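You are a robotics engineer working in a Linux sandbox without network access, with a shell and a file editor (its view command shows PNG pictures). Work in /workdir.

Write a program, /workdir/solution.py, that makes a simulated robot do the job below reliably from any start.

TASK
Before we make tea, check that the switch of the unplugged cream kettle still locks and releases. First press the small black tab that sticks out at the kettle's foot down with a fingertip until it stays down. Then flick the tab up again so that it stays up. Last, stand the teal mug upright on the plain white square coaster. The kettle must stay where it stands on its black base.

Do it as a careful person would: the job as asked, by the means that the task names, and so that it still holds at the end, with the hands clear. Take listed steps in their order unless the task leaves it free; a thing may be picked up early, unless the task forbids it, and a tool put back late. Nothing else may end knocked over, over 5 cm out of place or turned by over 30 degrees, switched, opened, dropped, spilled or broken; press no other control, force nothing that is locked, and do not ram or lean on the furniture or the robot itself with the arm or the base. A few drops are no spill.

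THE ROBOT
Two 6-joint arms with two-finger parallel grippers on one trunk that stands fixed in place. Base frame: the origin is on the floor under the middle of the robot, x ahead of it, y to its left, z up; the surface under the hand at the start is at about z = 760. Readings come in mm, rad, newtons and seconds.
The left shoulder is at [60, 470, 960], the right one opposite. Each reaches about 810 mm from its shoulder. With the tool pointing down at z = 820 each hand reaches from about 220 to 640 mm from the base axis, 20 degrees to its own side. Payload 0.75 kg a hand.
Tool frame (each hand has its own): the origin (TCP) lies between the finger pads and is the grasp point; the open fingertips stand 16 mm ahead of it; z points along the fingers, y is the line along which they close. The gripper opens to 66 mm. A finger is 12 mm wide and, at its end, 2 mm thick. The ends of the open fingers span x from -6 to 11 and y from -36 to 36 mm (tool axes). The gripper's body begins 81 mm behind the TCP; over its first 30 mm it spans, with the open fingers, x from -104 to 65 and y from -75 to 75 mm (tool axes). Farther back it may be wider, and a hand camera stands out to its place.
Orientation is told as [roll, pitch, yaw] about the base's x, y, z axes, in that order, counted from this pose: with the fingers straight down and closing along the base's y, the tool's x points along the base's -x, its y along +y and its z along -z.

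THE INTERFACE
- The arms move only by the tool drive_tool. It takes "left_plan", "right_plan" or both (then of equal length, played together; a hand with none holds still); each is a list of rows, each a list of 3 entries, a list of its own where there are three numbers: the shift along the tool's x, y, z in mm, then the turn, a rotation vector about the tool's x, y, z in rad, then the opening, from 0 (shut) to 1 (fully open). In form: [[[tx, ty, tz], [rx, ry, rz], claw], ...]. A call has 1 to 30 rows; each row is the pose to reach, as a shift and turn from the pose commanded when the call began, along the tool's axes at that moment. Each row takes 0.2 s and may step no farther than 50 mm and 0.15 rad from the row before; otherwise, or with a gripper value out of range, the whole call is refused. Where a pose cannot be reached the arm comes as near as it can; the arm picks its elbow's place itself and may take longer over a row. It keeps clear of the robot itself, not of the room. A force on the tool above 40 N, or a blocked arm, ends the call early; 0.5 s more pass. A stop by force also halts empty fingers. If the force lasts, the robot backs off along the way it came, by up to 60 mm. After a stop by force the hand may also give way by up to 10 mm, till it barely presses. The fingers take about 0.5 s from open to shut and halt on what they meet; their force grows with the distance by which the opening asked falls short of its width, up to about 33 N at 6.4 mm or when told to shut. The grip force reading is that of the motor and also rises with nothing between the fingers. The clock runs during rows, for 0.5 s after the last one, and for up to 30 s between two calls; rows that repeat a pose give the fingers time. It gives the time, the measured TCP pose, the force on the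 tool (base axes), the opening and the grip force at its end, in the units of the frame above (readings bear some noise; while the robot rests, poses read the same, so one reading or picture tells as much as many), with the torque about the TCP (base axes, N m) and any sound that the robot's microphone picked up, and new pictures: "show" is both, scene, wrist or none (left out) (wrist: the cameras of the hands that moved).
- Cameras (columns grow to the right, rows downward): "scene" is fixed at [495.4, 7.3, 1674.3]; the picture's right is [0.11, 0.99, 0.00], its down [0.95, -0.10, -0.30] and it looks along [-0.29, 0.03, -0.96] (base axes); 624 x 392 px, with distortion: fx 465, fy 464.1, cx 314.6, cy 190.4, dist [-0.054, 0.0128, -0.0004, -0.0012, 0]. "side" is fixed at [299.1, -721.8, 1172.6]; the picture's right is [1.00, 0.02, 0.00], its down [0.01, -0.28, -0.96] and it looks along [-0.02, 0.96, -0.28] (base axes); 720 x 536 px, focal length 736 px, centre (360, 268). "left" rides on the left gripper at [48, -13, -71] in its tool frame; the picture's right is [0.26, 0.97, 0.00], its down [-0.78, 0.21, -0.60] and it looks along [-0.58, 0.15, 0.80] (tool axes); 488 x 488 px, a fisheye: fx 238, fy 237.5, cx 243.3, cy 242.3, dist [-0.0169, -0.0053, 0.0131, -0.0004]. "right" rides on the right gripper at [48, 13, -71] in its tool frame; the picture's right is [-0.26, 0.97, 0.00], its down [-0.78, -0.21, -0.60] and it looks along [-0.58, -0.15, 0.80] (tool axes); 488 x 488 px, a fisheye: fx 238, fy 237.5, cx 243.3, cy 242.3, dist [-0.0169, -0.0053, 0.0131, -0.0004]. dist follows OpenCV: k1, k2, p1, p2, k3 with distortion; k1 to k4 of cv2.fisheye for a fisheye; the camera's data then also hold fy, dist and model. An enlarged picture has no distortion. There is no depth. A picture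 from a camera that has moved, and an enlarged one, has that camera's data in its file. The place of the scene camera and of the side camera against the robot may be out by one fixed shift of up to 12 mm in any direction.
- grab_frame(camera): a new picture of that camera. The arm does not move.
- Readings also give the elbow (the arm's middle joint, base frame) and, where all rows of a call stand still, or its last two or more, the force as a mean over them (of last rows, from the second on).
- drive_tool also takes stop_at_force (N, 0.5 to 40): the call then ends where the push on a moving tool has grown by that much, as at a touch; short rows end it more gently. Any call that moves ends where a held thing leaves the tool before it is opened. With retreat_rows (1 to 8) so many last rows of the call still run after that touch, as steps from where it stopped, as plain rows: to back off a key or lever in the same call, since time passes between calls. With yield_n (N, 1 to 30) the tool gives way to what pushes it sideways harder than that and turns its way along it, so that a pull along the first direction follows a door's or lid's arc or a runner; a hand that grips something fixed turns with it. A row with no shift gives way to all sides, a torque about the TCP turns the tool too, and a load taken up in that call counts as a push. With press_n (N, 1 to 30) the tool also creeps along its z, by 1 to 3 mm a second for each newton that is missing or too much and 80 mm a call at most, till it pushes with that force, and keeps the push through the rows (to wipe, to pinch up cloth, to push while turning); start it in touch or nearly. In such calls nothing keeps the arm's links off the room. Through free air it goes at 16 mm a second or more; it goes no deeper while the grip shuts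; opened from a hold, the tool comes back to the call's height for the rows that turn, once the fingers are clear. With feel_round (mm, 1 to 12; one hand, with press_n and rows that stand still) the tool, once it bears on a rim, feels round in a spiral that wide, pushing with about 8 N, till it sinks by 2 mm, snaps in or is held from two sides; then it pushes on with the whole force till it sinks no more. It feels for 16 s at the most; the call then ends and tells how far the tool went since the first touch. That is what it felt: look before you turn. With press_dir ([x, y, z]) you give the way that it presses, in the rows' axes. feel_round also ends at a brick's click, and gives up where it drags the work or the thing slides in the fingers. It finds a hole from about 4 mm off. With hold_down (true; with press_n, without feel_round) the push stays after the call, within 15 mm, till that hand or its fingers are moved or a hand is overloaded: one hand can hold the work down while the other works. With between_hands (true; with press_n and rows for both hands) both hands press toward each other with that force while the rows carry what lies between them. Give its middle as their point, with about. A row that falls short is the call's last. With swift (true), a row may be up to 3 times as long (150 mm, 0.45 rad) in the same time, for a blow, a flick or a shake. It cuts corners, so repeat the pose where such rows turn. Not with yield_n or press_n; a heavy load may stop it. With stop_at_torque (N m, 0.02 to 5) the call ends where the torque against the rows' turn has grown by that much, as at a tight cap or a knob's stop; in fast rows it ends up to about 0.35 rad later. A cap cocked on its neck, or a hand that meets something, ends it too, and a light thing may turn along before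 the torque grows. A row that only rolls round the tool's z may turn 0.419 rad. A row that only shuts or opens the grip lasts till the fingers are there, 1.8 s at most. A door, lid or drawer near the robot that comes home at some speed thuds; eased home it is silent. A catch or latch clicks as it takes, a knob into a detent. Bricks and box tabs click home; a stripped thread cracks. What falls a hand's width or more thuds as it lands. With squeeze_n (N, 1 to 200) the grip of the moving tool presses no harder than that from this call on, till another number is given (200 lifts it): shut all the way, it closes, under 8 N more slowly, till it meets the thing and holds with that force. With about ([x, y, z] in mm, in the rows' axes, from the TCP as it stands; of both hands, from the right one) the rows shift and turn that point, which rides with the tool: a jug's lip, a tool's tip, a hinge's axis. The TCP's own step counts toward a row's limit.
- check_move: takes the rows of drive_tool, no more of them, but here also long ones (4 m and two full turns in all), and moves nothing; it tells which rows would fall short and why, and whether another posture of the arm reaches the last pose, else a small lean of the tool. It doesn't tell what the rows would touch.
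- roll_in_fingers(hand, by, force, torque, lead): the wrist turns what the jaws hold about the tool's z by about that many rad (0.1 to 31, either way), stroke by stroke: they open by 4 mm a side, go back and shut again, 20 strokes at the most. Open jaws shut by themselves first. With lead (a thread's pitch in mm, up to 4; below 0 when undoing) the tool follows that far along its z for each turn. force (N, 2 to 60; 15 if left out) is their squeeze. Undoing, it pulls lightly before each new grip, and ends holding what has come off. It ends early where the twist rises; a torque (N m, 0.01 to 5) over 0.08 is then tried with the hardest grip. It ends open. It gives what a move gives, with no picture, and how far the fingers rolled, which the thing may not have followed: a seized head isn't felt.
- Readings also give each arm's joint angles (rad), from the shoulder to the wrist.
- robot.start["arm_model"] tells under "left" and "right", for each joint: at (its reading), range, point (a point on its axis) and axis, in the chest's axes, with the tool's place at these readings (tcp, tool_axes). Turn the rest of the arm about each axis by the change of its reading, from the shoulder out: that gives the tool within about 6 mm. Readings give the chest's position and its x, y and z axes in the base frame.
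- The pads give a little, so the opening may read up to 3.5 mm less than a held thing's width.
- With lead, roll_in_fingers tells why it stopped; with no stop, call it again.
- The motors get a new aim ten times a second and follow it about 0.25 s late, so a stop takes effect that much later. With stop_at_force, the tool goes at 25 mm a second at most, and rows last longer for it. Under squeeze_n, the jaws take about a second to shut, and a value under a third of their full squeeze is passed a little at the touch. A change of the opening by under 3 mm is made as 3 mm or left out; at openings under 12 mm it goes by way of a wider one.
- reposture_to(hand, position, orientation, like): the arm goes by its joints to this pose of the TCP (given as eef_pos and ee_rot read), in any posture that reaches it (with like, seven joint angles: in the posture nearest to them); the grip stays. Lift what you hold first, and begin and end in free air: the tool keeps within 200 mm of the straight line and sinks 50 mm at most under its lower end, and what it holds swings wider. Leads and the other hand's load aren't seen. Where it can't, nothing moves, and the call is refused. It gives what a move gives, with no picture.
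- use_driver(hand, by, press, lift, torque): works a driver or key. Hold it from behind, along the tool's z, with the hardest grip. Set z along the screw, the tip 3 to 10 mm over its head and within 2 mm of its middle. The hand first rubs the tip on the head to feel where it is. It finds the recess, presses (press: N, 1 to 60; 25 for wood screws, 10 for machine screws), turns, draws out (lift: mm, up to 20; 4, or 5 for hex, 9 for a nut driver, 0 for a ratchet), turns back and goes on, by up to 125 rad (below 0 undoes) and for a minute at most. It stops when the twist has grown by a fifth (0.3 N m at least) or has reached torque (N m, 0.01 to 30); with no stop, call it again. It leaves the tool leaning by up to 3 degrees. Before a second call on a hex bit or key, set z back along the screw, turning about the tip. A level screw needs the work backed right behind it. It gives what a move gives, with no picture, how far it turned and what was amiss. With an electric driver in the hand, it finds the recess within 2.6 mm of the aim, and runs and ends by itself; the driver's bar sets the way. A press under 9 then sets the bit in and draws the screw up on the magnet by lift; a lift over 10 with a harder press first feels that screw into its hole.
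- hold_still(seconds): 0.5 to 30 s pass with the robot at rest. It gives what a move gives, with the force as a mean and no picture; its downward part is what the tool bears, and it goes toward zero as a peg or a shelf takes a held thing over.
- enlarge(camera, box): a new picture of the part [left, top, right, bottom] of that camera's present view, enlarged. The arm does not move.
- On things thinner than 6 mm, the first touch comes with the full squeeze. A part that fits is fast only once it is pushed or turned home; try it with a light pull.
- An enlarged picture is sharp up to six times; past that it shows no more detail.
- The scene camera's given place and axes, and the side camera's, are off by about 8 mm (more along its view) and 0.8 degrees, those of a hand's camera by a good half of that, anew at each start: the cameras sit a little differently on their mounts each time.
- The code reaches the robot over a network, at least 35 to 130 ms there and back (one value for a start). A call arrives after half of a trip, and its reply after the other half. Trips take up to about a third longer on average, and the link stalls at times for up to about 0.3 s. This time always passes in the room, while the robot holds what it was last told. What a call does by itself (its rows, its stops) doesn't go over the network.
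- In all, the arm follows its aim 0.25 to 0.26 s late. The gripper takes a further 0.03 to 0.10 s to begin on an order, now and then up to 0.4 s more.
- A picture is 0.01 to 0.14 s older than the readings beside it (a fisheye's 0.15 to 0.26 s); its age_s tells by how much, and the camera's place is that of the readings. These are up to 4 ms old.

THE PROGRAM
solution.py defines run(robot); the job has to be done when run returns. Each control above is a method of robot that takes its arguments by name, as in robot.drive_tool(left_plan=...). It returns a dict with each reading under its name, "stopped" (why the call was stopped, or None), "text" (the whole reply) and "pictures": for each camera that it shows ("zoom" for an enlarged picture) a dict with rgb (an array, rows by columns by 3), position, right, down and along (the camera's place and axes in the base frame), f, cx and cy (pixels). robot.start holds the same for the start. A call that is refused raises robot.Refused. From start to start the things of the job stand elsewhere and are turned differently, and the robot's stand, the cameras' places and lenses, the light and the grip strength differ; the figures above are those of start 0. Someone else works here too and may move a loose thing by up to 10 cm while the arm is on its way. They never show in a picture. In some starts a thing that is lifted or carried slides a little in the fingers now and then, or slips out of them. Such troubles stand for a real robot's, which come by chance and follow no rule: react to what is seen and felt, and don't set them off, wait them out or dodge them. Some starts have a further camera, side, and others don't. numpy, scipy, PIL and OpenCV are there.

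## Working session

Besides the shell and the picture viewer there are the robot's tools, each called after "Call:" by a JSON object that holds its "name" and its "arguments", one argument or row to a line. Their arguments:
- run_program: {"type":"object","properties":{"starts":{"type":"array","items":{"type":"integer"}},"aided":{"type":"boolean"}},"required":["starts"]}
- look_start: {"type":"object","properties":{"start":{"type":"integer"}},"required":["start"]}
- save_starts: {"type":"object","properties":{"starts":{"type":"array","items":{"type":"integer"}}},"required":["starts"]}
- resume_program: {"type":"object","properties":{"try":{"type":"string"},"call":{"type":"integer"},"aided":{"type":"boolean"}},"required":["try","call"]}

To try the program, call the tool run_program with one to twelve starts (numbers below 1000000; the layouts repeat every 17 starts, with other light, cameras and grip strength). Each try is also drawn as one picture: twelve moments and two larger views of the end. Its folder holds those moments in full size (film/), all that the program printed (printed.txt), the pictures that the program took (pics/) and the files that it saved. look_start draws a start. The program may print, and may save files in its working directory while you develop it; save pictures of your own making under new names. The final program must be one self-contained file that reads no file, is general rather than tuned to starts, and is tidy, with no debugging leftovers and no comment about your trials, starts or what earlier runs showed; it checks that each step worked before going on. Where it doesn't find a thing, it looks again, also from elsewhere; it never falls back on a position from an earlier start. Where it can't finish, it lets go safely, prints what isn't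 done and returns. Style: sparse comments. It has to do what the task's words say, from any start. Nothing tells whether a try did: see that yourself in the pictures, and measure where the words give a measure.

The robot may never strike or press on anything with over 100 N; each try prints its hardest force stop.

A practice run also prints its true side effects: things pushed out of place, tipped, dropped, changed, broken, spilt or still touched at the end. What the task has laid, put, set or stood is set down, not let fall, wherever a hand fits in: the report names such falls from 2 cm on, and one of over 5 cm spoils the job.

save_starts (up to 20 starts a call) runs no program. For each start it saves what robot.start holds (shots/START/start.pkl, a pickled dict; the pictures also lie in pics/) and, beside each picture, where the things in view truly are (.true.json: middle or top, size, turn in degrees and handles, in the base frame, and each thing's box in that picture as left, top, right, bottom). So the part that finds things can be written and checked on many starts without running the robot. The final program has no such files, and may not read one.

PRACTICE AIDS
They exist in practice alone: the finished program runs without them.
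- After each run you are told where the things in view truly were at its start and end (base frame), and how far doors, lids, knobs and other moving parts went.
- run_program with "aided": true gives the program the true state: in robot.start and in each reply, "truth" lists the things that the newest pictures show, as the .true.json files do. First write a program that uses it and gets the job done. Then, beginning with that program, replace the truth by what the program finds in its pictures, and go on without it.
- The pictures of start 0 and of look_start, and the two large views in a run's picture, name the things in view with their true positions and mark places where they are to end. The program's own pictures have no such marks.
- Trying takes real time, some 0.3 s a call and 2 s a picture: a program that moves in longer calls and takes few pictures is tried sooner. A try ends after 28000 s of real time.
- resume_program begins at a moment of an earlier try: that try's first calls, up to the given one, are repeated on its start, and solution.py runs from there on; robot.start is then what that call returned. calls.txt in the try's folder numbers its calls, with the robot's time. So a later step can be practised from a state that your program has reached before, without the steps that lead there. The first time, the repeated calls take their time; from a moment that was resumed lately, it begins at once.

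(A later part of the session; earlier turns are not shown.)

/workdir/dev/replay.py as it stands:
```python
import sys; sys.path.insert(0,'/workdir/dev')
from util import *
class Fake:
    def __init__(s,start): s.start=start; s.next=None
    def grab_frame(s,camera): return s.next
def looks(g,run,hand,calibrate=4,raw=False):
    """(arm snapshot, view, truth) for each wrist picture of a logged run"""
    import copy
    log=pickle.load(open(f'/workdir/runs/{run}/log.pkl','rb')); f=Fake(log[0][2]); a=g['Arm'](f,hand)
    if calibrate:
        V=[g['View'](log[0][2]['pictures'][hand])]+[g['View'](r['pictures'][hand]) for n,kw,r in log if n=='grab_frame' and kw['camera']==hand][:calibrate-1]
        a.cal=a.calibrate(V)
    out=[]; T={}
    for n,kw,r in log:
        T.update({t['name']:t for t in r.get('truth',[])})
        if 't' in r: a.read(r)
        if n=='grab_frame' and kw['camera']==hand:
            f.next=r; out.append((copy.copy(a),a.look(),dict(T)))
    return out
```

```bash
cd /workdir && cat src/c_*.py src/d_*.py
```

```text
# ---------------------------------------------------------------- arms

UPPER_ARM, FOREARM, HAND = 305.85, 300.0, 199.8
JOINT_LOW = np.array([-3.0, -3.1, 0.3, -3.0, 0.25, -3.0])
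JOINT_HIGH = np.array([3.0, -0.19, 2.85, 3.0, 2.16, 3.0])
LEAST_STEP = np.array([0.8, 0.8, 1.8, 4.0, 3.0, 8.0]) * 1e-3
TOOL_DOWN = np.diag([-1.0, 1.0, -1.0])
FLANGE = np.array([[0, 0, 1.0], [0, 1, 0], [-1, 0, 0]])
FULL_OPENING, HELD_WIDTH = 66.0, 1.5


def tool_frame(toward, tilt, roll=0.0):
    """Fingers leaning from straight down toward a heading, then rolled about their own line."""
    return turn(toward * Z) @ turn(-tilt * Y) @ TOOL_DOWN @ turn(roll * Z)


def slack(joints):
    return min(np.min(joints - JOINT_LOW), np.min(JOINT_HIGH - joints))


def trailing(q, ways):
    """How far (rad) the joints trail their commands after moving these ways; the shoulder's share grows with reach."""
    lag = ways * np.array([2.4, 0, 6.0, 2.0, 3.5, 2.5])
    lag[1] = (ways[1] - 1) * (2.3 + 0.035 * (UPPER_ARM * np.cos(q[1]) + FOREARM * np.cos(q[1] + q[2])))
    return lag / 1000


def finger_outline(width):
    outline = Outline()
    for side in (-1, 1):
        front, back = (np.array([x, side * (width / 2 - 0.85), 15]) for x in (8.6, -0.4))
        outline.line("tip", BROWN, front - X, back + X, 0.3 * Z - side * Y, 8)
        way = np.array([-0.38, side * 0.1, -1])
        outline.line("inner", BROWN, back + 1.5 * way, back + 30 * way, -side * Y, 16)
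        corner, way = front + side * 3.2 * Y, np.array([0.21, side * 0.39, -1])
        outline.line("outer", BROWN, corner + 1.5 * way, corner + 24 * way, X + 0.5 * Z + 0.3 * side * Y, 16)
    return outline.done()


def finger_hull(side, width):
    slices = ((15, (-0.5, 8.6), (-1, 2.4)), (-15, (-12, 15), (-1, 14)), (-50, (-27, 26), (-1, 30)))
    return np.array([[x, side * (width / 2 + y), z] for z, xs, ys in slices for x in xs for y in ys])


class Arm:
    """One arm. Poses given to it and taken from it are true ones: readings plus the error last seen."""

    def __init__(self, robot, hand):
        self.robot, self.hand = robot, hand
        self.side = 1 if hand == "left" else -1
        self.shoulder = np.array(robot.start["arm_model"][hand]["point"][1]) + robot.start["chest position"]
        self.spin, self.shift = np.eye(3), np.zeros(3)
        self.read(robot.start)
        self.aim, self.ways = self.q.copy(), np.zeros(6)
        self.opening = FULL_OPENING
        first = View(robot.start["pictures"][hand])
        self.lens = self.given_lens = self.read_R.T @ (first.p - self.read_p), self.read_R.T @ first.R

    def read(self, reply):
        self.reply = reply
        self.read_p = np.array(reply[self.hand + "_eef_pos"], float)
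        self.read_R = Rotation.from_euler("xyz", reply[self.hand + "_ee_rot"]).as_matrix() @ TOOL_DOWN
        self.width = reply[self.hand + "_gripper_width"]
        self.q = self.joints(self.read_p, self.read_R)

    @property
    def p(self):
        return self.read_p + self.shift

    @property
    def R(self):
        return self.spin @ self.read_R

    def joints(self, p, R):
        d = p - HAND * R[:, 2] - self.shoulder
        span = min(np.linalg.norm(d), UPPER_ARM + FOREARM - 1e-3)
        waist = np.arctan2(d[1], d[0])
        lift = -np.arctan2(d[2], flat(d)) - np.arccos(
            (UPPER_ARM ** 2 + span ** 2 - FOREARM ** 2) / (2 * UPPER_ARM * span))
        elbow = np.arccos((span ** 2 - UPPER_ARM ** 2 - FOREARM ** 2) / (2 * UPPER_ARM * FOREARM))
        M = (turn(waist * Z) @ turn((lift + elbow) * Y)).T @ R @ FLANGE.T
        return np.array([waist, lift, elbow, np.arctan2(M[1, 0], -M[2, 0]),
                         np.arccos(np.clip(M[0, 0], -1, 1)), np.arctan2(M[0, 1], M[0, 2])])

    def pose_at(self, q):
        upper = turn(q[0] * Z) @ turn(q[1] * Y)
        fore = upper @ turn(q[2] * Y)
        R = fore @ turn(q[3] * X) @ turn(q[4] * Y) @ turn(q[5] * X) @ FLANGE
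        return self.shoulder + UPPER_ARM * upper[:, 0] + FOREARM * fore[:, 0] + HAND * R[:, 2], R

    def placed(self, p, R):
        """A stand-in for this arm at another pose, to plan with."""
        other = copy.copy(self)
        other.read_p, other.read_R = p - self.shift, self.spin.T @ R
        other.q = self.joints(other.read_p, other.read_R)
        return other

    def route(self, points, R, speed):
        corners = [self.read_p] + [p - self.shift for p in points]
        R = self.spin.T @ R
        marks = np.cumsum([0] + [np.linalg.norm(b - a) + 1e-6 for a, b in zip(corners, corners[1:])])
        change, twist = self.joints(corners[-1], R) - self.q, rotvec(self.read_R.T @ R)
        count = int(np.ceil(max(marks[-1] / (0.2 * speed), np.abs(change).max() / 0.1)))
        for share in np.union1d(np.arange(1, count + 1) / count, marks[1:-1] / marks[-1]):
            p = np.array([np.interp(share * marks[-1], marks, axis) for axis in np.transpose(corners)])
            if np.linalg.norm(twist) > 0.3 or abs(change[5]) > 2:
                yield self.joints(p, self.pose_at(self.q + share * change)[1])
            else:
                yield self.joints(p, self.read_R @ turn(share * twist))

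    def allows(self, q):
        return np.all(q > np.minimum(JOINT_LOW, self.q) - 0.04) and np.all(q < np.maximum(JOINT_HIGH, self.q) + 0.04)

    def go(self, *points, R=None, speed=150.0):
        """Moves the TCP along straight lines through the points, ending in the orientation R."""
        aims, q, ways = [], self.q, self.ways
        bias = self.aim - q - trailing(q, ways)
        for there in self.route(points, self.R if R is None else R, speed):
            if not self.allows(there):
                raise Trouble(f"the {self.hand} arm does not reach {np.round(points[-1])}")
            moving = np.abs(there - q) > LEAST_STEP
            ways, q = np.where(moving, np.sign(there - q), ways), np.where(moving, there, q)
            aims.append(q + bias + trailing(q, ways))
        self.ways = ways
        if not self.play(aims):
            raise Trouble(f"the {self.hand} arm was stopped: {self.reply['stopped'] or 'out of reach'}")

    def play(self, aims):
        """Sends these joint aims as rows; tells whether they ran to their end."""
        path = [self.aim]
        for aim in aims:
            (p0, R0), (p1, R1), last = self.pose_at(path[-1]), self.pose_at(aim), path[-1]
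            count = 1 + int(max(np.linalg.norm(p1 - p0) / 45, np.linalg.norm(rotvec(R0.T @ R1)) / 0.13))
            path += [last + (aim - last) * (i + 1) / count for i in range(count)]
        path = path[1:] + path[-1:]
        for first in range(0, len(path), 30):
            p0, R0 = self.pose_at(self.aim)
            poses = [self.pose_at(aim) for aim in path[first:first + 30]]
            rows = [[(R0.T @ (p - p0)).tolist(), rotvec(R0.T @ R).tolist(), self.opening / FULL_OPENING]
                    for p, R in poses]
            self.read(self.robot.drive_tool(**{self.hand + "_plan": rows}))
            self.aim = path[first:first + 30][-1]
            if self.reply["stopped"] or "out of reach" in self.reply["text"]:
                self.aim, self.ways = self.q.copy(), np.zeros(6)
                return False
        return True

    def rise(self, z, speed=150.0):
        """Goes up to this height, drawn in toward the shoulder as far as the reach demands."""
        if self.p[2] < z:
            above, inward = self.p * [1, 1, 0] + z * Z, unit((self.shoulder - self.p) * [1, 1, 0])
            places = [above + pull * inward for pull in range(0, 151, 15)]
            self.go(next((p for p in places if self.allows(self.placed(p, self.R).q)), above), speed=speed)

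    def settle(self, p, R, within):
        for _ in range(4):
            if np.linalg.norm(p - self.p) < within and np.linalg.norm(rotvec(self.R.T @ R)) < 0.025:
                break
            self.go(p, R=R)

    def grip(self, opening):
        self.opening = opening
        for _ in range(3):
            if self.play([self.aim] * 3):
                break

    def holds(self):
        self.grip(0)
        return self.width > HELD_WIDTH

    def look(self):
        view = View(self.robot.grab_frame(camera=self.hand)["pictures"][self.hand])
        view.p, view.R = self.p + self.R @ self.lens[0], self.R @ self.lens[1]
        for side in (-1, 1):
            view.hide(self.p + finger_hull(side, self.width) @ self.R.T)
        return view

    def correct(self, spin, shift):
        self.spin, self.shift = turn(spin) @ self.spin, self.shift + shift

    def calibrate(self, views):
        """Finds where the camera sits from the fingers' outline in pictures with differing backgrounds."""
        view = copy.copy(views[0])
        view.p, view.R = self.given_lens
        view.planes = np.max([v.planes for v in views], 0)
        view.clear = np.ones_like(view.clear)
        outline = finger_outline(self.width)
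        fit = best_fit(lambda x, full: (view.moved(x[:3], x[3:], view.p), outline),
                       [[0, 0, 0, *shift] for shift in itertools.product((0, -6, 6), repeat=3)], [0.008] * 3 + [5] * 3)
        if fit.support() > 0.55:
            self.lens = fit.view.p, fit.view.R
        return fit.support()


# ---------------------------------------------------------------- the kettle

BASE_RADIUS, BASE_TOP, FOOT_RADIUS, FOOT, TAPER = 89.5, TABLE + 22.2, 79.3, TABLE + 32.7, 0.103
KETTLE_TOP = TABLE + 245
PIVOT_RADIUS, PIVOT = 72.5, TABLE + 38
PADDLE_MIDDLE, PADDLE_HALF = np.array([39.4, 0, -0.6]), np.array([14.05, 12.7, 2.95])
TAB_DOWN = rad(14)
GAUGE_TURN, HANDLE_TURN = rad(-41.4), rad(60)


def ring(centre, radius, z, count):
    angles = np.arange(count) * 2 * np.pi / count
    return centre * [1, 1, 0] + z * Z + radius * heading(angles), heading(angles), heading(angles + np.pi / 2)


def flanks(centre, radius, z, taper, eye):
    """The outward directions at which a round, upright body's outline lies."""
    d = eye - centre
    half = np.arccos(np.clip((radius - taper * (eye[2] - z)) / flat(d), -1, 1))
    return heading(np.arctan2(d[1], d[0]) + np.array([-half, half]))


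class Kettle:
    """centre: the body's axis at z = 0; yaw: the tab's heading; tilt: how far the tab is down."""

    def __init__(self, centre, yaw, tilt=0.0, base_offset=np.zeros(3)):
        self.centre, self.yaw, self.tilt, self.base_offset = centre * [1, 1, 0], yaw, tilt, base_offset

    @staticmethod
    def radius(z):
        return FOOT_RADIUS - TAPER * (z - FOOT)

    def wall(self, way, z):
        return self.centre + self.radius(z) * way + z * Z

    def on_tab(self, point, tilt):
        """A point given as (outward, across, up) from the tab's pivot."""
        return self.centre + PIVOT_RADIUS * heading(self.yaw) + PIVOT * Z + turn(self.yaw * Z) @ turn(tilt * Y) @ point

    def clearance(self, points):
        local = (points - self.centre) @ turn((self.yaw + HANDLE_TURN) * Z)
        z = local[:, 2]
        body = flat(local) - self.radius(z)
        handle = np.hypot(np.maximum(np.abs(local[:, 0] - 70) - 72, 0), local[:, 1]) - 14
        spout = np.maximum(flat(local + [65, 0, 0]) - 32, TABLE + 160 - z)
        return np.maximum(np.minimum(np.minimum(body, handle), spout), z - KETTLE_TOP).min()

    def tab_clearance(self, points):
        d = points - self.on_tab(PADDLE_MIDDLE, 0)
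        return np.maximum(flat(d) - 19, d[:, 2] - 4).min()

    def outline(self, eye, full):
        outline, base = Outline(), self.centre + self.base_offset
        points, out, along = ring(base, BASE_RADIUS, TABLE + 1.3, 72)
        outline.add("base", GREY, points, along, out - 0.5 * Z, np.sum((eye - points) * out, 1) > 0)
        points, out, along = ring(base, BASE_RADIUS, BASE_TOP, 72)
        outline.add("base", GREY, points, along, out, np.sum((eye - points) * out, 1) < 0)
        points, out, along = ring(self.centre, FOOT_RADIUS, FOOT, 72)
        outline.add("foot", WHITE, points, along, Z - 0.1 * out, np.sum(unit(eye - points) * (out + 0.08 * Z), 1) > 0.1)
        for out in flanks(self.centre, FOOT_RADIUS, FOOT, TAPER, eye):
            outline.line("body", WHITE, self.wall(out, FOOT + 5), self.wall(out, FOOT + 138), -out, 16)

        out, across = heading(self.yaw + GAUGE_TURN), 12.3 * heading(self.yaw + GAUGE_TURN + np.pi / 2)
        low, high = self.wall(out, FOOT + 17.8), self.wall(out, FOOT + 127.8)
        facing = unit(eye - low) @ out > 0.3
        for side, end in ((-1, low), (1, high)):
            outline.line("gauge", WHITE, low + side * across, high + side * across, side * across, 14, facing)
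            outline.line("gauge", WHITE, end - 0.8 * across, end + 0.8 * across, side * Z, 5, facing)

        axes, middle, rounding = turn(self.yaw * Z) @ turn(self.tilt * Y), self.on_tab(PADDLE_MIDDLE, self.tilt), 2.45
        core = PADDLE_HALF - rounding
        for i, j in ((0, 1), (1, 0)):
            for sides in itertools.product((-1, 1), repeat=2):
                sign = sides[0] * np.eye(3)[j] + sides[1] * Z
                sight = axes.T @ (eye - middle) - sign * core
                out = unit(np.cross(np.eye(3)[i], sight))
                out *= np.sign(out @ sign)
                at, half = middle + axes @ (sign * core + rounding * out), core[i] * axes[:, i]
                outline.line("tab", GREY, at - half, at + half, axes @ out, 10, (sight * sign)[j] * (sight * sign)[2] < 0)
        outline.done()

        if full:
            depths = np.r_[-np.arange(3, 200, 4.0), np.arange(3, 120, 3.0)]
            probes = outline.points[:, None] + depths[:, None] * unit(outline.points - eye)[:, None]
            z, is_tab = probes[..., 2], outline.name == "tab"
            solid = (z > TABLE) & ((z < BASE_TOP) & (flat(probes - base) < BASE_RADIUS - 0.5) | (z < TABLE + 215) & (
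                flat(probes - self.centre) < np.minimum(self.radius(z), FOOT_RADIUS) - 0.8))
            paddle = np.all(np.abs((probes - middle) @ axes) < PADDLE_HALF + 1.5, -1) & ~is_tab[:, None]
            outline.used &= ~(solid | paddle)[:, depths < 0].any(1) & ~(is_tab & solid[:, depths > 0].any(1))
        return outline


def grid(*spans, count=4):
    return np.array(list(itertools.product(*(np.linspace(a, b, count) for a, b in spans))))


HAND_POINTS = np.vstack([
    [[x, y, z] for x, z in ((-92, -82), (-104, -104), (-67, -126), (-55, -104), (-73, -93)) for y in (-22, 0, 22)],
    grid((-28, 28), (-75, 75), (-92, -72)), grid((38, 65), (-23, 23), (-88, -64), count=3),
    grid((-30, 30), (-30, 30), (-220, -100)), finger_hull(-1, FULL_OPENING), finger_hull(1, FULL_OPENING)])
# The lower fingertip, with the hand rolled so that its jaws open up and down.
FINGERTIP = np.array([4.0, FULL_OPENING / 2, 15.0])
TOUCH, ABOVE_TAB = np.array([44.0, 0, 0]), np.array([56.0, 0, 50])


def margin(arm, kettle, joints, gap):
    """Room left to the joints' limits and to the kettle in these postures; 1 is ample."""
    joints = list(joints)
    points = np.vstack([p + arm.shift + HAND_POINTS @ (arm.spin @ R).T for p, R in map(arm.pose_at, joints)])
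    return min(slack(joints) / 0.15, kettle.clearance(points) / gap)


def switch_stance(arms, kettle):
    """The arm and the hand's orientation that reach the tab from its side with the most room."""
    top, low = kettle.on_tab(TOUCH, 0) + 15 * Z, kettle.on_tab(TOUCH, TAB_DOWN) - 20 * Z
    doubts = [tip + 18 * way for tip in (kettle.on_tab(ABOVE_TAB, 0), low) for way in (X, -X, Y, -Y)]
    choices = []
    for arm, slant, tilt, roll in itertools.product(arms, range(100, 146, 5), (50, 55), (-90, -80, -70)):
        toward = kettle.yaw + rad(slant)
        R = tool_frame(toward, rad(tilt), rad(roll))
        joints = [arm.placed(tip - R @ FINGERTIP, R).q for tip in (top, low, low - 25 * heading(toward), *doubts)]
        room = min(margin(arm, kettle, joints[:3], 20), (slack(joints) + 0.05) / 0.15)
        choices.append((min(room, 1.0) + 0.1 * room + 0.01 * tilt - 0.003 * roll + 0.1 * arm.side, arm, R))
    return max(choices, key=lambda choice: choice[0])[1:]


def viewpoints(arm, kettle, R):
    """Poses on the way to the tab that are safe before the hand's error is known, the best first."""
    hover, choices = kettle.on_tab(ABOVE_TAB, 0) - R @ FINGERTIP, []
    for swing, back, up in itertools.product((0, -15, -30, -45), (30, 70), (140, 170, 200)):
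        S = turn(rad(swing) * Z)
        p = hover + 30 * heading(kettle.yaw) - back * unit(R[:, 2] * [1, 1, 0]) + (up - 50) * Z
        p = kettle.centre + S @ (p - kettle.centre)
        room = min(margin(arm, kettle, arm.route(overhead(arm.p, p), S @ R, 200), 50),
                   margin(arm, kettle, arm.placed(p, S @ R).route([hover], R, 200), 25))
        choices.append((min(room, 1.0) + 0.002 * swing - 0.001 * up, p, S @ R))
    choices.sort(key=lambda choice: -choice[0])
    return [choice[1:] for choice in choices if choice[0] > choices[0][0] - 0.2]


def overhead(start, end):
    """A way between a parked hand and a lower place that keeps its height for most of the distance."""
    high, low = (start, end) if start[2] > end[2] else (end, start)
    return [high + 0.6 * (low - high) * [1, 1, 0], end]


def fit_kettle(view, about, kettle, starts, sigma, reaches, prior=0.0):
    """Unknowns: the camera's spin and shift, the kettle's place and yaw, the tab's tilt, the base's offset."""
    def changed(x):
        return Kettle(kettle.centre + [*x[6:8], 0], kettle.yaw + x[8], kettle.tilt + x[9], kettle.base_offset + [*x[10:], 0])

    def model(x, full):
        moved = view.moved(x[:3], x[3:6], about)
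        return moved, changed(x).outline(moved.p, full)

    fit = best_fit(model, starts, sigma, reaches, prior)
    return fit, changed(fit.x)
```

```bash
cd /workdir && cat src/e_*.py; cat dev/tq.py
```

```text
# ---------------------------------------------------------------- mug, coaster and the search for things

MUG_RADIUS, MUG_HEIGHT, COASTER_HALF, COASTER_TOP = 39.0, 95.0, 47.5, TABLE + 4
MUG_HANDLE = np.array([(47, 76), (56, 73), (64, 67), (69, 58), (71, 48), (69, 38), (65, 29), (58, 21), (49, 15)], float)
KETTLE_HANDLE = np.array([(72, 195), (98, 195), (114, 187), (122, 170), (125, 130), (127, 85), (121, 66), (105, 57)], float)
CELL = 3.0
PLAN = np.stack(np.meshgrid(np.arange(90, 760, CELL), np.arange(-480, 560, CELL), 0.0, indexing="ij"), -1)[:, :, 0]


class Mug:
    """foot: the middle of its underside; axes: toward the handle, across, up."""

    def __init__(self, foot, axes=np.eye(3)):
        self.foot, self.axes = foot, axes

    @property
    def lean(self):
        return np.arccos(min(self.axes[2, 2], 1.0))

    def moved(self, R, shift, about):
        return Mug(about + R @ (self.foot - about) + shift, R @ self.axes)

    def hull(self):
        return self.foot + np.vstack([ring(ORIGIN, MUG_RADIUS, z, 24)[0] for z in (0, 30, 70, MUG_HEIGHT)]) @ self.axes.T

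    def handle(self, spread=(0,)):
        return self.foot + np.vstack([MUG_HANDLE[:, :1] * heading(rad(a)) + MUG_HANDLE[:, 1:] * Z for a in spread]) @ self.axes.T

    def clearance(self, points):
        """The distance to the mug with its handle turned any way."""
        d = points - self.foot
        return np.minimum(np.maximum(flat(d) - MUG_RADIUS, d[:, 2] - MUG_HEIGHT), np.maximum(flat(d) - 77, d[:, 2] - 80)).min()

    def mask(self, view):
        view = copy.copy(view)
        view.clear = view.clear.copy()
        view.hide(self.hull(), 2)
        view.hide(self.handle((-9, 9)), 5)
        return view

    def outline(self, eye):
        outline, eye = Outline(), (eye - self.foot) @ self.axes
        points, out, along = ring(ORIGIN, 37.7, 93.1, 72)
        facing = np.sum(unit((eye - points) * [1, 1, 0]) * out, 1)
        outline.add("lip", PALE, points, along, Z - out, facing > 0.1)
        outline.add("rim", WHITE, ring(ORIGIN, 38.4, 94.6, 72)[0], along, -out, facing < -0.1)
        outline.add("foot", TEAL, ring(ORIGIN, 36.3, 1.4, 72)[0], along, Z - out, facing > 0.15)
        for out in flanks(ORIGIN, MUG_RADIUS, 0, 0, eye):
            outline.line("wall", TEAL, 37.3 * out + 12 * Z, 39.3 * out + 88 * Z, -out, 16)
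        outline.done()
        outline.points = self.foot + outline.points @ self.axes.T
        outline.tangent, outline.high = outline.tangent @ self.axes.T, outline.high @ self.axes.T
        return outline

    def find_handle(self, view):
        """Turns the mug to where its handle shows; a handle that doesn't show stays, if it may be hidden there."""
        body = copy.copy(view)
        body.clear = view.clear.copy()
        body.hide(self.hull(), 1)
        turns = np.arange(0, 360, 4)
        uv = view.project(self.handle(turns)).reshape(len(turns), -1, 2)
        votes = np.sum(body.sees(uv) * np.clip(sample(view.planes, uv)[..., 2] / 0.1, -1, 1), 1)
        votes = sum(np.roll(votes, i) * (4 - abs(i)) for i in range(-3, 4)) / 16 + 0.3 * np.cos(rad(turns))
        self.axes = self.axes @ turn(rad(turns[np.argmax(votes)]) * Z)


class Coaster:
    def __init__(self, middle, yaw):
        self.middle, self.yaw = middle * [1, 1, 0] + COASTER_TOP * Z, yaw

    def outline(self):
        outline = Outline()
        for quarter in range(4):
            out, along = heading(self.yaw + np.array([quarter, quarter + 1]) * np.pi / 2)
            middle = self.middle + COASTER_HALF * out - Z
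            outline.line(f"side{quarter}", WHITE, middle - 44 * along, middle + 44 * along, -out, 20)
        return outline.done()


def colour_maps(view, z):
    """How colourless, white and teal the picture is at each cell of the level z."""
    uv = view.project(PLAN + z * Z)
    seen, rgb, teal = view.sees(uv), sample(view.rgb, uv), sample(view.planes, uv)[..., 2]
    plain = seen * np.clip(1.6 - np.abs(teal + 0.03) / 0.15, 0, 1)
    bright = np.clip(rgb.min(-1) / (np.median(view.rgb[..., 0][view.clear > 0]) + 20) * 2.5 - 1.2, 0, 1)
    return plain, plain * bright, seen * np.clip(teal / 0.05 - 0.8, 0, 1)


def around(cells, inner, outer):
    """The mean of the cells that lie between two distances from each cell."""
    steps = np.arange(-int(outer / CELL), int(outer / CELL) + 1) * CELL
    distance = np.hypot(steps[:, None], steps)
    kernel = np.float32((distance >= inner) & (distance <= outer))
    return cv2.filter2D(np.float32(cells), -1, kernel / kernel.sum(), borderType=cv2.BORDER_CONSTANT)


def peaks(score, near, count):
    score = score * (flat(PLAN - near[0]) < near[1])
    for _ in range(count):
        if score.max() <= 0.02:
            return
        place = PLAN.reshape(-1, 3)[np.argmax(score)]
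        score = score * (flat(PLAN - place) > 20)
        yield place


ANYWHERE = np.array([380.0, 0, 0]), 450


def wide_reaches(view, place):
    pixel = np.linalg.norm(view.p - place - TABLE * Z) / view.f[0]
    return [int(np.clip(mm / pixel, 2, 16)) for mm in (14, 10, 7, 5, 3, 2)]


def lean_sigma(view):
    """How far (rad, then mm in height) a camera's given pose may be off."""
    return [0.04, 0.04, 0, 0, 0, 6] if view.model == "fisheye" else [0.008, 0.008, 0, 0, 0, 6]


def find_mug(view, near=ANYWHERE):
    plain, _, teal = colour_maps(view, TABLE + MUG_HEIGHT)
    score = (around(plain, 0, 35) - 0.7 * around(plain, 42, 50)) * np.clip(around(teal, 36, 85) * 120, 0, 1)
    found = []
    for place in peaks(score, near, 6):
        foot = place + TABLE * Z

        def model(x, full):
            moved = view.moved(x[:3], x[3:6], foot + MUG_HEIGHT * Z)
            return moved, Mug(foot + [x[6], x[7], 0]).outline(moved.p)

        fit = Fit(model, np.zeros(8), lean_sigma(view) + [15, 15], wide_reaches(view, place))
        mug = Mug(foot + [fit.x[6], fit.x[7], 0])
        mug.find_handle(fit.view)
        found.append((fit.support() * min(fit.count("lip", "rim") / 45, 1), mug, fit))
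    return max(found, key=lambda each: each[0], default=(0, None, None))


def find_coaster(view, near=ANYWHERE):
    white = colour_maps(view, COASTER_TOP)[1]
    found = []
    for place in peaks(around(white, 0, 48) - 0.7 * around(white, 68, 80), near, 4):
        def model(x, full):
            return view.moved(x[:3], x[3:6], place + TABLE * Z), Coaster(place + [x[6], x[7], 0], x[8]).outline()

        fit = max((Fit(model, [0] * 8 + [yaw], lean_sigma(view) + [15, 15, 0.3], wide_reaches(view, place))
                   for yaw in rad([0, 22, 45, 67])), key=lambda fit: fit.hit.sum())
        coaster = Coaster(place + [fit.x[6], fit.x[7], 0], fit.x[8])
        sides = sorted(fit.support(f"side{quarter}") for quarter in range(4))
        face = fit.view.project(coaster.middle + grid((-38, 38), (-38, 38), (0, 0), count=6) @ turn(coaster.yaw * Z).T)
        shades = sample(view.rgb, face[view.sees(face)]).min(-1) if view.sees(face).any() else np.zeros(1)
        even = np.mean(np.abs(shades - np.median(shades)) < 0.3 * np.median(shades))
        found.append((np.mean(sides[1:]) * (0.8 + 0.2 * sides[0]) * even, coaster, fit))
    return max(found, key=lambda each: each[0], default=(0, None, None))


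def kettle_yaw(view, centre):
    """The heading at which the tab, the gauge and the handle lie best on edges."""
    votes, yaws = [], rad(np.arange(0, 360, 3))
    for yaw in yaws:
        outline = Kettle(centre, yaw).outline(view.p, True)
        used = outline.used & np.isin(outline.name, ("tab", "gauge"))
        line = centre + KETTLE_HANDLE[:, :1] * heading(yaw + HANDLE_TURN) + (TABLE + KETTLE_HANDLE[:, 1:]) * Z
        for (a, b), side in itertools.product(zip(line, line[1:]), (-1, 1)):
            out = side * unit(np.cross(b - a, a - view.p))
            outline.line("handle", GREY, a + 11 * out, b + 11 * out, out, 3)
        used = np.r_[used, outline.done().used[len(used):]]
        uv, normal = outline.in_picture(view)
        rise = find_edges(view, uv, normal, outline.kind, 2)[1]
        votes.append(np.sum((used & view.sees(uv)) * (np.clip(rise / 0.12, 0, 1) - 0.3)))
    return yaws[np.argmax(np.array(votes) + 0.5 * (np.roll(votes, 1) + np.roll(votes, -1)))]


def find_kettle(view, near=ANYWHERE):
    plain, white, _ = colour_maps(view, TABLE + 12)
    score = (around(plain, 0, 86) - 0.8 * around(plain, 93, 104)) * around(colour_maps(view, TABLE + 212)[0], 0, 58)
    found = []
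    for place in peaks(score * np.clip(around(white, 0, 110) * 20, 0, 1), near, 4):
        def model(x, full):
            moved = view.moved(x[:3], x[3:6], place + TABLE * Z)
            outline = Kettle(place + [x[6], x[7], 0], 0).outline(moved.p, full)
            outline.used &= np.isin(outline.name, ("base", "foot", "body"))
            return moved, outline

        fit = Fit(model, np.zeros(8), lean_sigma(view) + [15, 15], wide_reaches(view, place))
        found.append((fit.support() * min(fit.count() / 50, 1), place + [fit.x[6], fit.x[7], 0], fit))
    quality, centre, fit = max(found, key=lambda each: each[0], default=(0, None, None))
    if quality < 0.4:
        return 0, None, None
    kettle = Kettle(centre, kettle_yaw(fit.view, centre))
    sigma = [0.005, 0.005, 0, 0, 0, 3, 5, 5, 0.05, 0, 0, 0]
    fit, kettle = fit_kettle(fit.view, centre + TABLE * Z, kettle, [0], sigma, (3, 2, 2))
    return fit.support() * min(fit.count() / 50, 1), kettle, fit


import sys,re; sys.path.insert(0,'dev')
from replay import *
from multiprocessing import Pool
g=lib('a','b','c','d','e'); globals().update(g)
def one(f):
    log=pickle.load(open(f,'rb')); s=int(f.split('start')[1].split('/')[0]); T=truth(s%17)
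    pic=next((r['pictures']['scene'] for n,kw,r in log if n=='grab_frame' and kw['camera']=='scene'),None)
    if pic is None: return None
    v=View(pic); (a,k,_),(b,m,_),(c,co,_)=find_kettle(v),find_mug(v),find_coaster(v); y=rad(T['mug']['yaw'])
    e=[flat(k.centre-T['kettle base']['centre']) if k else -1,flat(m.foot-T['mug']['centre']+19*heading(y)) if m else -1,flat(co.middle-T['blank coaster']['centre']) if co else -1]
    return s,np.round([a,b,c],2),np.round(e),round(np.degrees(wrap(k.yaw-rad(295)))) if k else None
if __name__=='__main__':
    R=[r for r in Pool(2).map(one,sorted(glob.glob('runs/%s*/log.pkl'%sys.argv[1]))) if r]
    for r in R:
        if r[1].min()<.75 or r[2].max()>30 or abs(r[3] or 0)>3: print(*r)
    print(len(R),np.min([r[1] for r in R],0),np.max([r[2] for r in R],0))
```

```bash
cd /workdir && cat src/f_*.py src/g_*.py
```

```text
# ---------------------------------------------------------------- the switch

class Switch:
    """Works the tab with one fingertip. Places are (outward, across, up) from the tab's pivot."""

    def __init__(self, arm, kettle, R):
        self.arm, self.kettle, self.R = arm, kettle, R
        self.ahead = unit(R[:, 2] * [1, 1, 0]) @ turn(kettle.yaw * Z)

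    @property
    def tip(self):
        return (self.arm.p + self.arm.R @ FINGERTIP - self.kettle.on_tab(ORIGIN, 0)) @ turn(self.kettle.yaw * Z)

    @property
    def is_down(self):
        return self.kettle.tilt > 0.75 * TAB_DOWN

    @property
    def is_up(self):
        return self.kettle.tilt < 0.25 * TAB_DOWN

    @property
    def clicked(self):
        return "click" in self.arm.reply["text"]

    def tcp(self, tip):
        return self.kettle.on_tab(tip, 0) - self.R @ FINGERTIP

    def under(self, depth):
        """A place below the pressed tab, this far past its near corner."""
        return np.array([51.3, -PADDLE_HALF[1], -26.5]) + depth * self.ahead - 3 * np.cross(self.ahead, Z)

    def room_needed(self):
        tips = ABOVE_TAB, self.under(10), self.under(-16), self.under(-16) + 40 * Z
        return np.vstack([self.tcp(tip) + HAND_POINTS @ self.R.T for tip in tips])

    def match(self, view, kettle, spread):
        """Fits the kettle to the picture, first searching this far (rad) around where it should be."""
        prior = 0.0
        if spread:
            starts = [spread * np.r_[view.R[:, :2] @ (right, down), np.zeros(5), 2 * yaw, np.zeros(3)]
                      for right, down, yaw in itertools.product((0, -1, 1), repeat=3)]
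            sigma = [0.05] * 3 + [6] * 3 + [12, 12, 0.06, 0, 0, 0]
            prior = fit_kettle(view, self.arm.p, kettle, starts, sigma, WIDE)[0].x
        starts = [np.eye(12)[9] * (tilt - kettle.tilt) for tilt in (0, TAB_DOWN / 2, TAB_DOWN)]
        sigma = [0.015] * 3 + [3] * 3 + [1, 1, 0.01, 0.3, 1, 1]
        self.fit, kettle = fit_kettle(view, self.arm.p, kettle, starts, sigma, (8, 5, 4, 3, 2), prior)
        if self.fit.support() < 0.62 or self.fit.count("tab") > 12 and self.fit.support("tab") < 0.55:
            return False
        self.arm.correct(self.fit.x[:3], self.fit.x[3:6])
        self.kettle = kettle
        return True

    def see(self, first=False):
        view = self.arm.look()
        if any(self.match(view, self.kettle, spread) for spread in ((0.07, 0.14) if first else (0, 0.07))):
            return
        found = find_kettle(view, (self.kettle.centre, 100))[1]
        if not (found and self.match(view, found, 0.07)):
            raise Trouble("the hand's camera does not make out the kettle")

    def move(self, tip, speed=50.0):
        self.arm.go(self.tcp(tip), R=self.R, speed=speed)
        self.see()

    def reach(self, tip, within):
        for _ in range(5):
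            self.move(tip)
            if np.linalg.norm(self.tip - tip) < within:
                return
        if np.linalg.norm(self.tip - tip) > within + 2.5:
            raise Trouble("the fingertip does not settle at the tab")

    def press(self):
        self.reach(TOUCH + 25 * Z, 6)
        self.reach(TOUCH + 13 * Z, 3)
        for _ in range(14):
            self.move(TOUCH + (self.tip[2] - 3.2) * Z)
            if self.clicked or self.is_down or self.tip[2] < -5:
                break
        self.reach(TOUCH + 18 * Z, 5)
        return self.is_down

    def flick(self, depth):
        """Slides the fingertip under the tab's corner and lifts until the tab springs up."""
        under, beside, clear = self.under(depth), self.under(-13), self.under(-16) * [1, 1, 0]
        self.reach(clear + 16 * Z, 6)
        self.reach(beside + 14 * Z, 4)
        self.reach(beside, 2.5)
        self.reach(under, 3.5)
        for _ in range(14):
            if self.clicked or self.is_up or self.tip[2] > -11.5:
                break
            self.move(under * [1, 1, 0] + (self.tip[2] + 2.8) * Z)
        self.reach(clear + (self.tip[2] - 2) * Z, 6)
        self.reach(clear + 25 * Z, 8)
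        self.reach(ABOVE_TAB, 8)
        return self.is_up

    def withdraw(self):
        tip = self.tip
        if tip[2] < 10:
            tip = tip - 25 * self.ahead
            self.arm.go(self.tcp(tip), speed=50)
            self.arm.go(self.tcp(tip * [1, 1, 0] + 25 * Z), speed=50)
        if tip[2] < 40:
            self.arm.go(self.tcp(ABOVE_TAB), R=self.R, speed=80)


# ---------------------------------------------------------------- moving the mug

GRIP_RADIUS, GRIP_DEPTH, HOVER, LIFT, LEG = 36.8, 20.0, 130.0, 19.0, 42.0


class Hold:
    """A grip on the mug's wall from above, with the hand's headings for taking it and setting it down."""

    def __init__(self, tilt, side, take=0.0, give=0.0):
        self.tilt, self.side, self.take, self.give = tilt, side, take, give

    def pose(self, foot, toward, up=0.0):
        R = tool_frame(toward, self.tilt)
        return foot + (MUG_HEIGHT - GRIP_DEPTH + up) * Z - self.side * GRIP_RADIUS * R[:, 1] - 2.5 * R[:, 0], R


def plan_hold(arm, kettle, mug, goal):
    """The most room (1 is ample) to the joints' limits, the handle and the kettle, and the grip that leaves it."""
    def room(points, gap):
        return min(kettle.clearance(points), kettle.tab_clearance(points)) / gap

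    def stances(hold, foot, height):
        d = foot - arm.shoulder
        for swing in rad(np.arange(-75, 76, 15)):
            toward = np.arctan2(d[1], d[0]) + swing
            poses = [hold.pose(foot, toward, up) for up in (0, height)]
            joints = [arm.placed(*pose).q for pose in poses]
            hand = np.vstack([p + HAND_POINTS @ R.T for p, R in poses])
            yield min(slack(joints) / 0.2, room(hand, 25), 1.0) - 0.1 * abs(swing), toward

    choices = []
    for tilt, side in itertools.product(rad([5, 15, 25, 35]), (-1, 1)):
        hold = Hold(tilt, side)
        takes = [(min(score, (0.9 + side * tool_frame(toward, tilt)[:, 1] @ mug.axes[:, 0]) / 0.4), toward)
                 for score, toward in stances(hold, mug.foot, HOVER)]
        for (first, take), (last, give) in itertools.product(sorted(takes)[-5:], sorted(stances(hold, goal, 90))[-7:]):
            way = [mug.moved(turn(share * (give - take) * Z), share * (goal - mug.foot), mug.foot) for share in (0.33, 0.67, 1)]
            least = min(first, last, *(room(np.vstack([each.hull(), each.handle()]), 30) for each in way))
            score = least + 0.2 * (first + last) - 1.5 * tilt ** 2 - 0.05 * abs(give - take) + 0.05 * side * arm.side
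            choices.append((score, least, Hold(tilt, side, take, give)))
    return max(choices, key=lambda choice: (choice[1] > 0, choice[0]))[1:]


def bare_spots(view, kettle, mug, coaster):
    """Places on the bare table that are clear of the kettle and the coaster, the nearest first."""
    uv = view.project(PLAN + TABLE * Z)
    colours = sample(view.rgb, uv)
    tint = colours / (colours.sum(-1, keepdims=True) + 20)
    bare = view.sees(uv) & (np.linalg.norm(tint - np.median(tint[flat(PLAN - mug.foot) < 160], 0), axis=-1) < 0.06)
    cost = flat(PLAN - mug.foot) + 1500 * (1 - around(bare, 0, 80))
    cost[(flat(PLAN - coaster.middle) < 135) | (PLAN[..., 0] < min(kettle.centre[0], mug.foot[0]) - 10)] = np.inf
    cost[flat(PLAN - kettle.centre) < 250] = np.inf
    places, cost = PLAN[::6, ::6].reshape(-1, 3) + TABLE * Z, cost[::6, ::6].ravel()
    return [places[i] for i in np.argsort(cost) if cost[i] < 600]


class Porter:
    """Takes the mug by its rim and carries it low over the table, steered by the hand's camera."""

    def __init__(self, arm, kettle, mug, coaster, spot=None):
        self.arm, self.kettle, self.mug, self.coaster, self.spot = arm, kettle, mug, coaster, spot
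        self.hold = self.in_hand = self.origin = self.fit = None

    @property
    def goal(self):
        return self.coaster.middle if self.spot is None else self.spot

    def adopt(self, about):
        """Takes over the camera's lean and height from the last fit, which turned it about this point."""
        spin, shift, p = self.fit.x[:3], self.fit.x[3:6], self.arm.p
        self.arm.correct(spin, about + turn(spin) @ (p - about) + shift - p)

    def see_mug(self):
        """Looks at the standing mug; gives how far it is from where it was expected, and the picture without it."""
        view, mug = self.arm.look(), self.mug
        about = mug.foot + MUG_HEIGHT * Z

        def model(x, full):
            moved = view.moved(x[:3], x[3:6], about)
            return moved, Mug(mug.foot + [x[6], x[7], 0]).outline(moved.p)

        self.fit = best_fit(model, [np.r_[np.zeros(5), start] for start in (ORIGIN, *6 * np.eye(3), *-6 * np.eye(3))],
                            [0.03, 0.03, 0, 0, 0, 5, 10, 10])
        if self.fit.support() > 0.5:
            self.adopt(about)
            foot, view = mug.foot + [*self.fit.x[6:], 0], self.fit.view
        else:
            quality, found, self.fit = find_mug(view, (mug.foot, 140))
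            if quality < 0.45:
                raise Trouble("the hand's camera does not make out the mug")
            foot = found.foot
        self.mug = Mug(foot, mug.axes)
        self.mug.find_handle(self.fit.view)
        return flat(foot - mug.foot), self.mug.mask(view)

    def see_held(self):
        """Finds how the mug hangs in the hand; gives the picture without it."""
        arm, view = self.arm, self.arm.look()
        mug = self.in_hand.moved(arm.R, arm.p, ORIGIN)

        def changed(x):
            return mug.moved(turn(mug.axes @ x[:3]), x[3:], arm.p)

        def model(x, full):
            return view, changed(x).outline(view.p)

        tilts = (0, 0), (0.12, 0), (-0.12, 0), (0, 0.12), (0, -0.12)
        same = best_fit(model, [np.zeros(6)], [0.01, 0.01, 0, 0.7, 0.7, 0.7], (4, 3, 2, 2))
        free = best_fit(model, [[*tilt, 0, 0, 0, -drop] for drop in (0, 7, 15) for tilt in tilts], [0.1, 0.1, 0, 4, 4, 6])
        self.fit = free if free.support() > same.support() + 0.08 else same
        if self.fit.support() < 0.3 or arm.width < HELD_WIDTH:
            raise Trouble("the mug does not hang in the fingers")
        self.mug = changed(self.fit.x)
        self.in_hand = self.mug.moved(arm.R.T, -arm.p, arm.p)
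        return self.mug.mask(view)

    def see_coaster(self, view):
        """Follows the coaster; tells whether the picture fixes its place."""
        coaster = self.coaster

        def changed(x):
            return Coaster(coaster.middle + [x[6], x[7], 0], coaster.yaw + x[8])

        def model(x, full):
            return view.moved(x[:3], x[3:6], coaster.middle), changed(x).outline()

        self.fit = fit = best_fit(model, [[0] * 6 + [*start, 0] for start in itertools.product((0, -10, 10), repeat=2)],
                                  [0.015, 0.015, 0, 0, 0, 3, 12, 12, 0.08])
        hits = np.array([fit.hit[fit.name == f"side{quarter}"].sum() for quarter in range(4)])
        if fit.support() > 0.6 and min(hits[::2].sum(), hits[1::2].sum()) > 4:
            self.adopt(coaster.middle)
            self.coaster = changed(fit.x)
            if self.in_hand:
                self.mug = self.in_hand.moved(self.arm.R, self.arm.p, ORIGIN)
            return True
        quality, found, _ = find_coaster(view, (coaster.middle, 140))
        if quality > 0.62:
            self.coaster = found
        return False

    def take(self):
        arm = self.arm
        for _ in range(6):
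            goal, handle = self.goal, self.mug.axes[:, 0]
            room, hold = plan_hold(arm, self.kettle, self.mug, goal)
            if room < 0:
                raise Trouble("there is no room to take the mug to its place")
            p, R = hold.pose(self.mug.foot, hold.take, HOVER)
            arm.go(p, R=R)
            moved, view = self.see_mug()
            self.see_coaster(view)
            if max(moved, flat(self.goal - goal)) > 35 or handle @ self.mug.axes[:, 0] < 0.95:
                continue
            for up in (85, 50, 22, 0):
                p, R = hold.pose(self.mug.foot, hold.take, up)
                arm.go(p, R=R, speed=80)
                if self.see_mug()[0] > 15:
                    arm.rise(arm.p[2] + HOVER - up)
                    break
            else:
                arm.settle(hold.pose(self.mug.foot, hold.take)[0], R, within=2.5)
                arm.grip(0)
                self.hold, self.in_hand, self.origin = hold, self.mug.moved(arm.R.T, -arm.p, arm.p), self.mug.foot
                return
        raise Trouble("the mug does not keep still")

    def bring(self, foot, toward, speed=70.0):
        """Brings the mug's foot to this place, upright, with the hand at this heading."""
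        arm, mug = self.arm, self.mug
        swing = wrap(toward - np.arctan2(-arm.R[0, 1], arm.R[1, 1]))
        S = turn(swing * Z) @ turn(np.cross(mug.axes[:, 2], Z))
        arm.go(foot + S @ (arm.p - mug.foot), R=S @ arm.R, speed=speed)
        self.mug = self.in_hand.moved(arm.R, arm.p, ORIGIN)

    def step_toward(self, goal):
        """One short leg; a mug that hangs low is only raised."""
        hold, foot = self.hold, self.mug.foot * [1, 1, 0]
        way = goal * [1, 1, 0] - foot
        if self.mug.foot[2] > TABLE + 12 + 36 * self.mug.lean:
            foot = foot + way * min(1, LEG / (flat(way) + 1e-6))
        gone, left = flat(foot - self.origin), flat(foot - self.goal)
        self.bring(foot + (TABLE + LIFT) * Z, hold.take + (hold.give - hold.take) * gone / max(gone + left, 30))

    def carry(self):
        """Carries the mug over its goal; back, if the coaster is not there. Tells whether it got there."""
        lost, tries = False, 0
        self.step_toward(self.mug.foot)
        for _ in range(30):
            view = self.see_held()
            seen = self.spot is not None or self.see_coaster(view)
            depth = MUG_HEIGHT + (self.mug.foot - self.arm.p) @ self.mug.axes[:, 2]
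            if (depth < 6 or self.mug.lean > 0.35) and flat(self.mug.foot - self.coaster.middle) > 110:
                return False
            lost &= not seen
            distance = flat((self.origin if lost else self.goal) - self.mug.foot)
            tries += distance < 8
            if distance < 1.5 + tries:
                if seen or lost:
                    return seen
                lost, tries = True, 0
            self.step_toward(self.origin if lost else self.goal)
        return False

    def set_down(self):
        """Lowers the mug until the hand sinks no further."""
        arm, place = self.arm, self.arm.p * [1, 1, 0]
        level = COASTER_TOP if flat(self.mug.foot - self.coaster.middle) < 95 else TABLE
        arm.go(arm.p - max(self.mug.foot[2] - level - 2, 0) * Z, speed=40)
        for _ in range(7):
            before = arm.p[2]
            arm.go(place + (before - 4) * Z, speed=30)
            if before - arm.p[2] < 1.8:
                break
        self.mug = self.in_hand.moved(arm.R, arm.p, ORIGIN)

    def let_go(self):
        """Sets down what the fingers hold and leaves upward; empty fingers open only above the rim."""
        arm = self.arm
        try:
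            if arm.holds():
                self.set_down()
        finally:
            if arm.holds():
                arm.grip(FULL_OPENING)
        arm.rise(arm.p[2] + 75, speed=80)
        if not arm.opening:
            arm.grip(FULL_OPENING)
        foot, handle = self.mug.foot, self.mug.axes[:, 0]
        level = COASTER_TOP if flat(foot - self.coaster.middle) < 60 else TABLE
        self.mug, self.in_hand = Mug(foot * [1, 1, 0] + level * Z, turn(np.arctan2(handle[1], handle[0]) * Z)), None

    def deliver(self):
        for _ in range(6):
            self.take()
            try:
                self.carry()
            except Trouble as trouble:
                print(trouble)
            finally:
                self.let_go()
            seen = self.see_coaster(self.see_mug()[1])
            if flat(self.mug.foot - self.goal) < (9 if self.spot is None else 20) and (seen or self.spot is not None):
                return
            if not seen and flat(self.mug.foot - self.origin) < 20:
                break
        raise Trouble("the mug did not get to its place")
```

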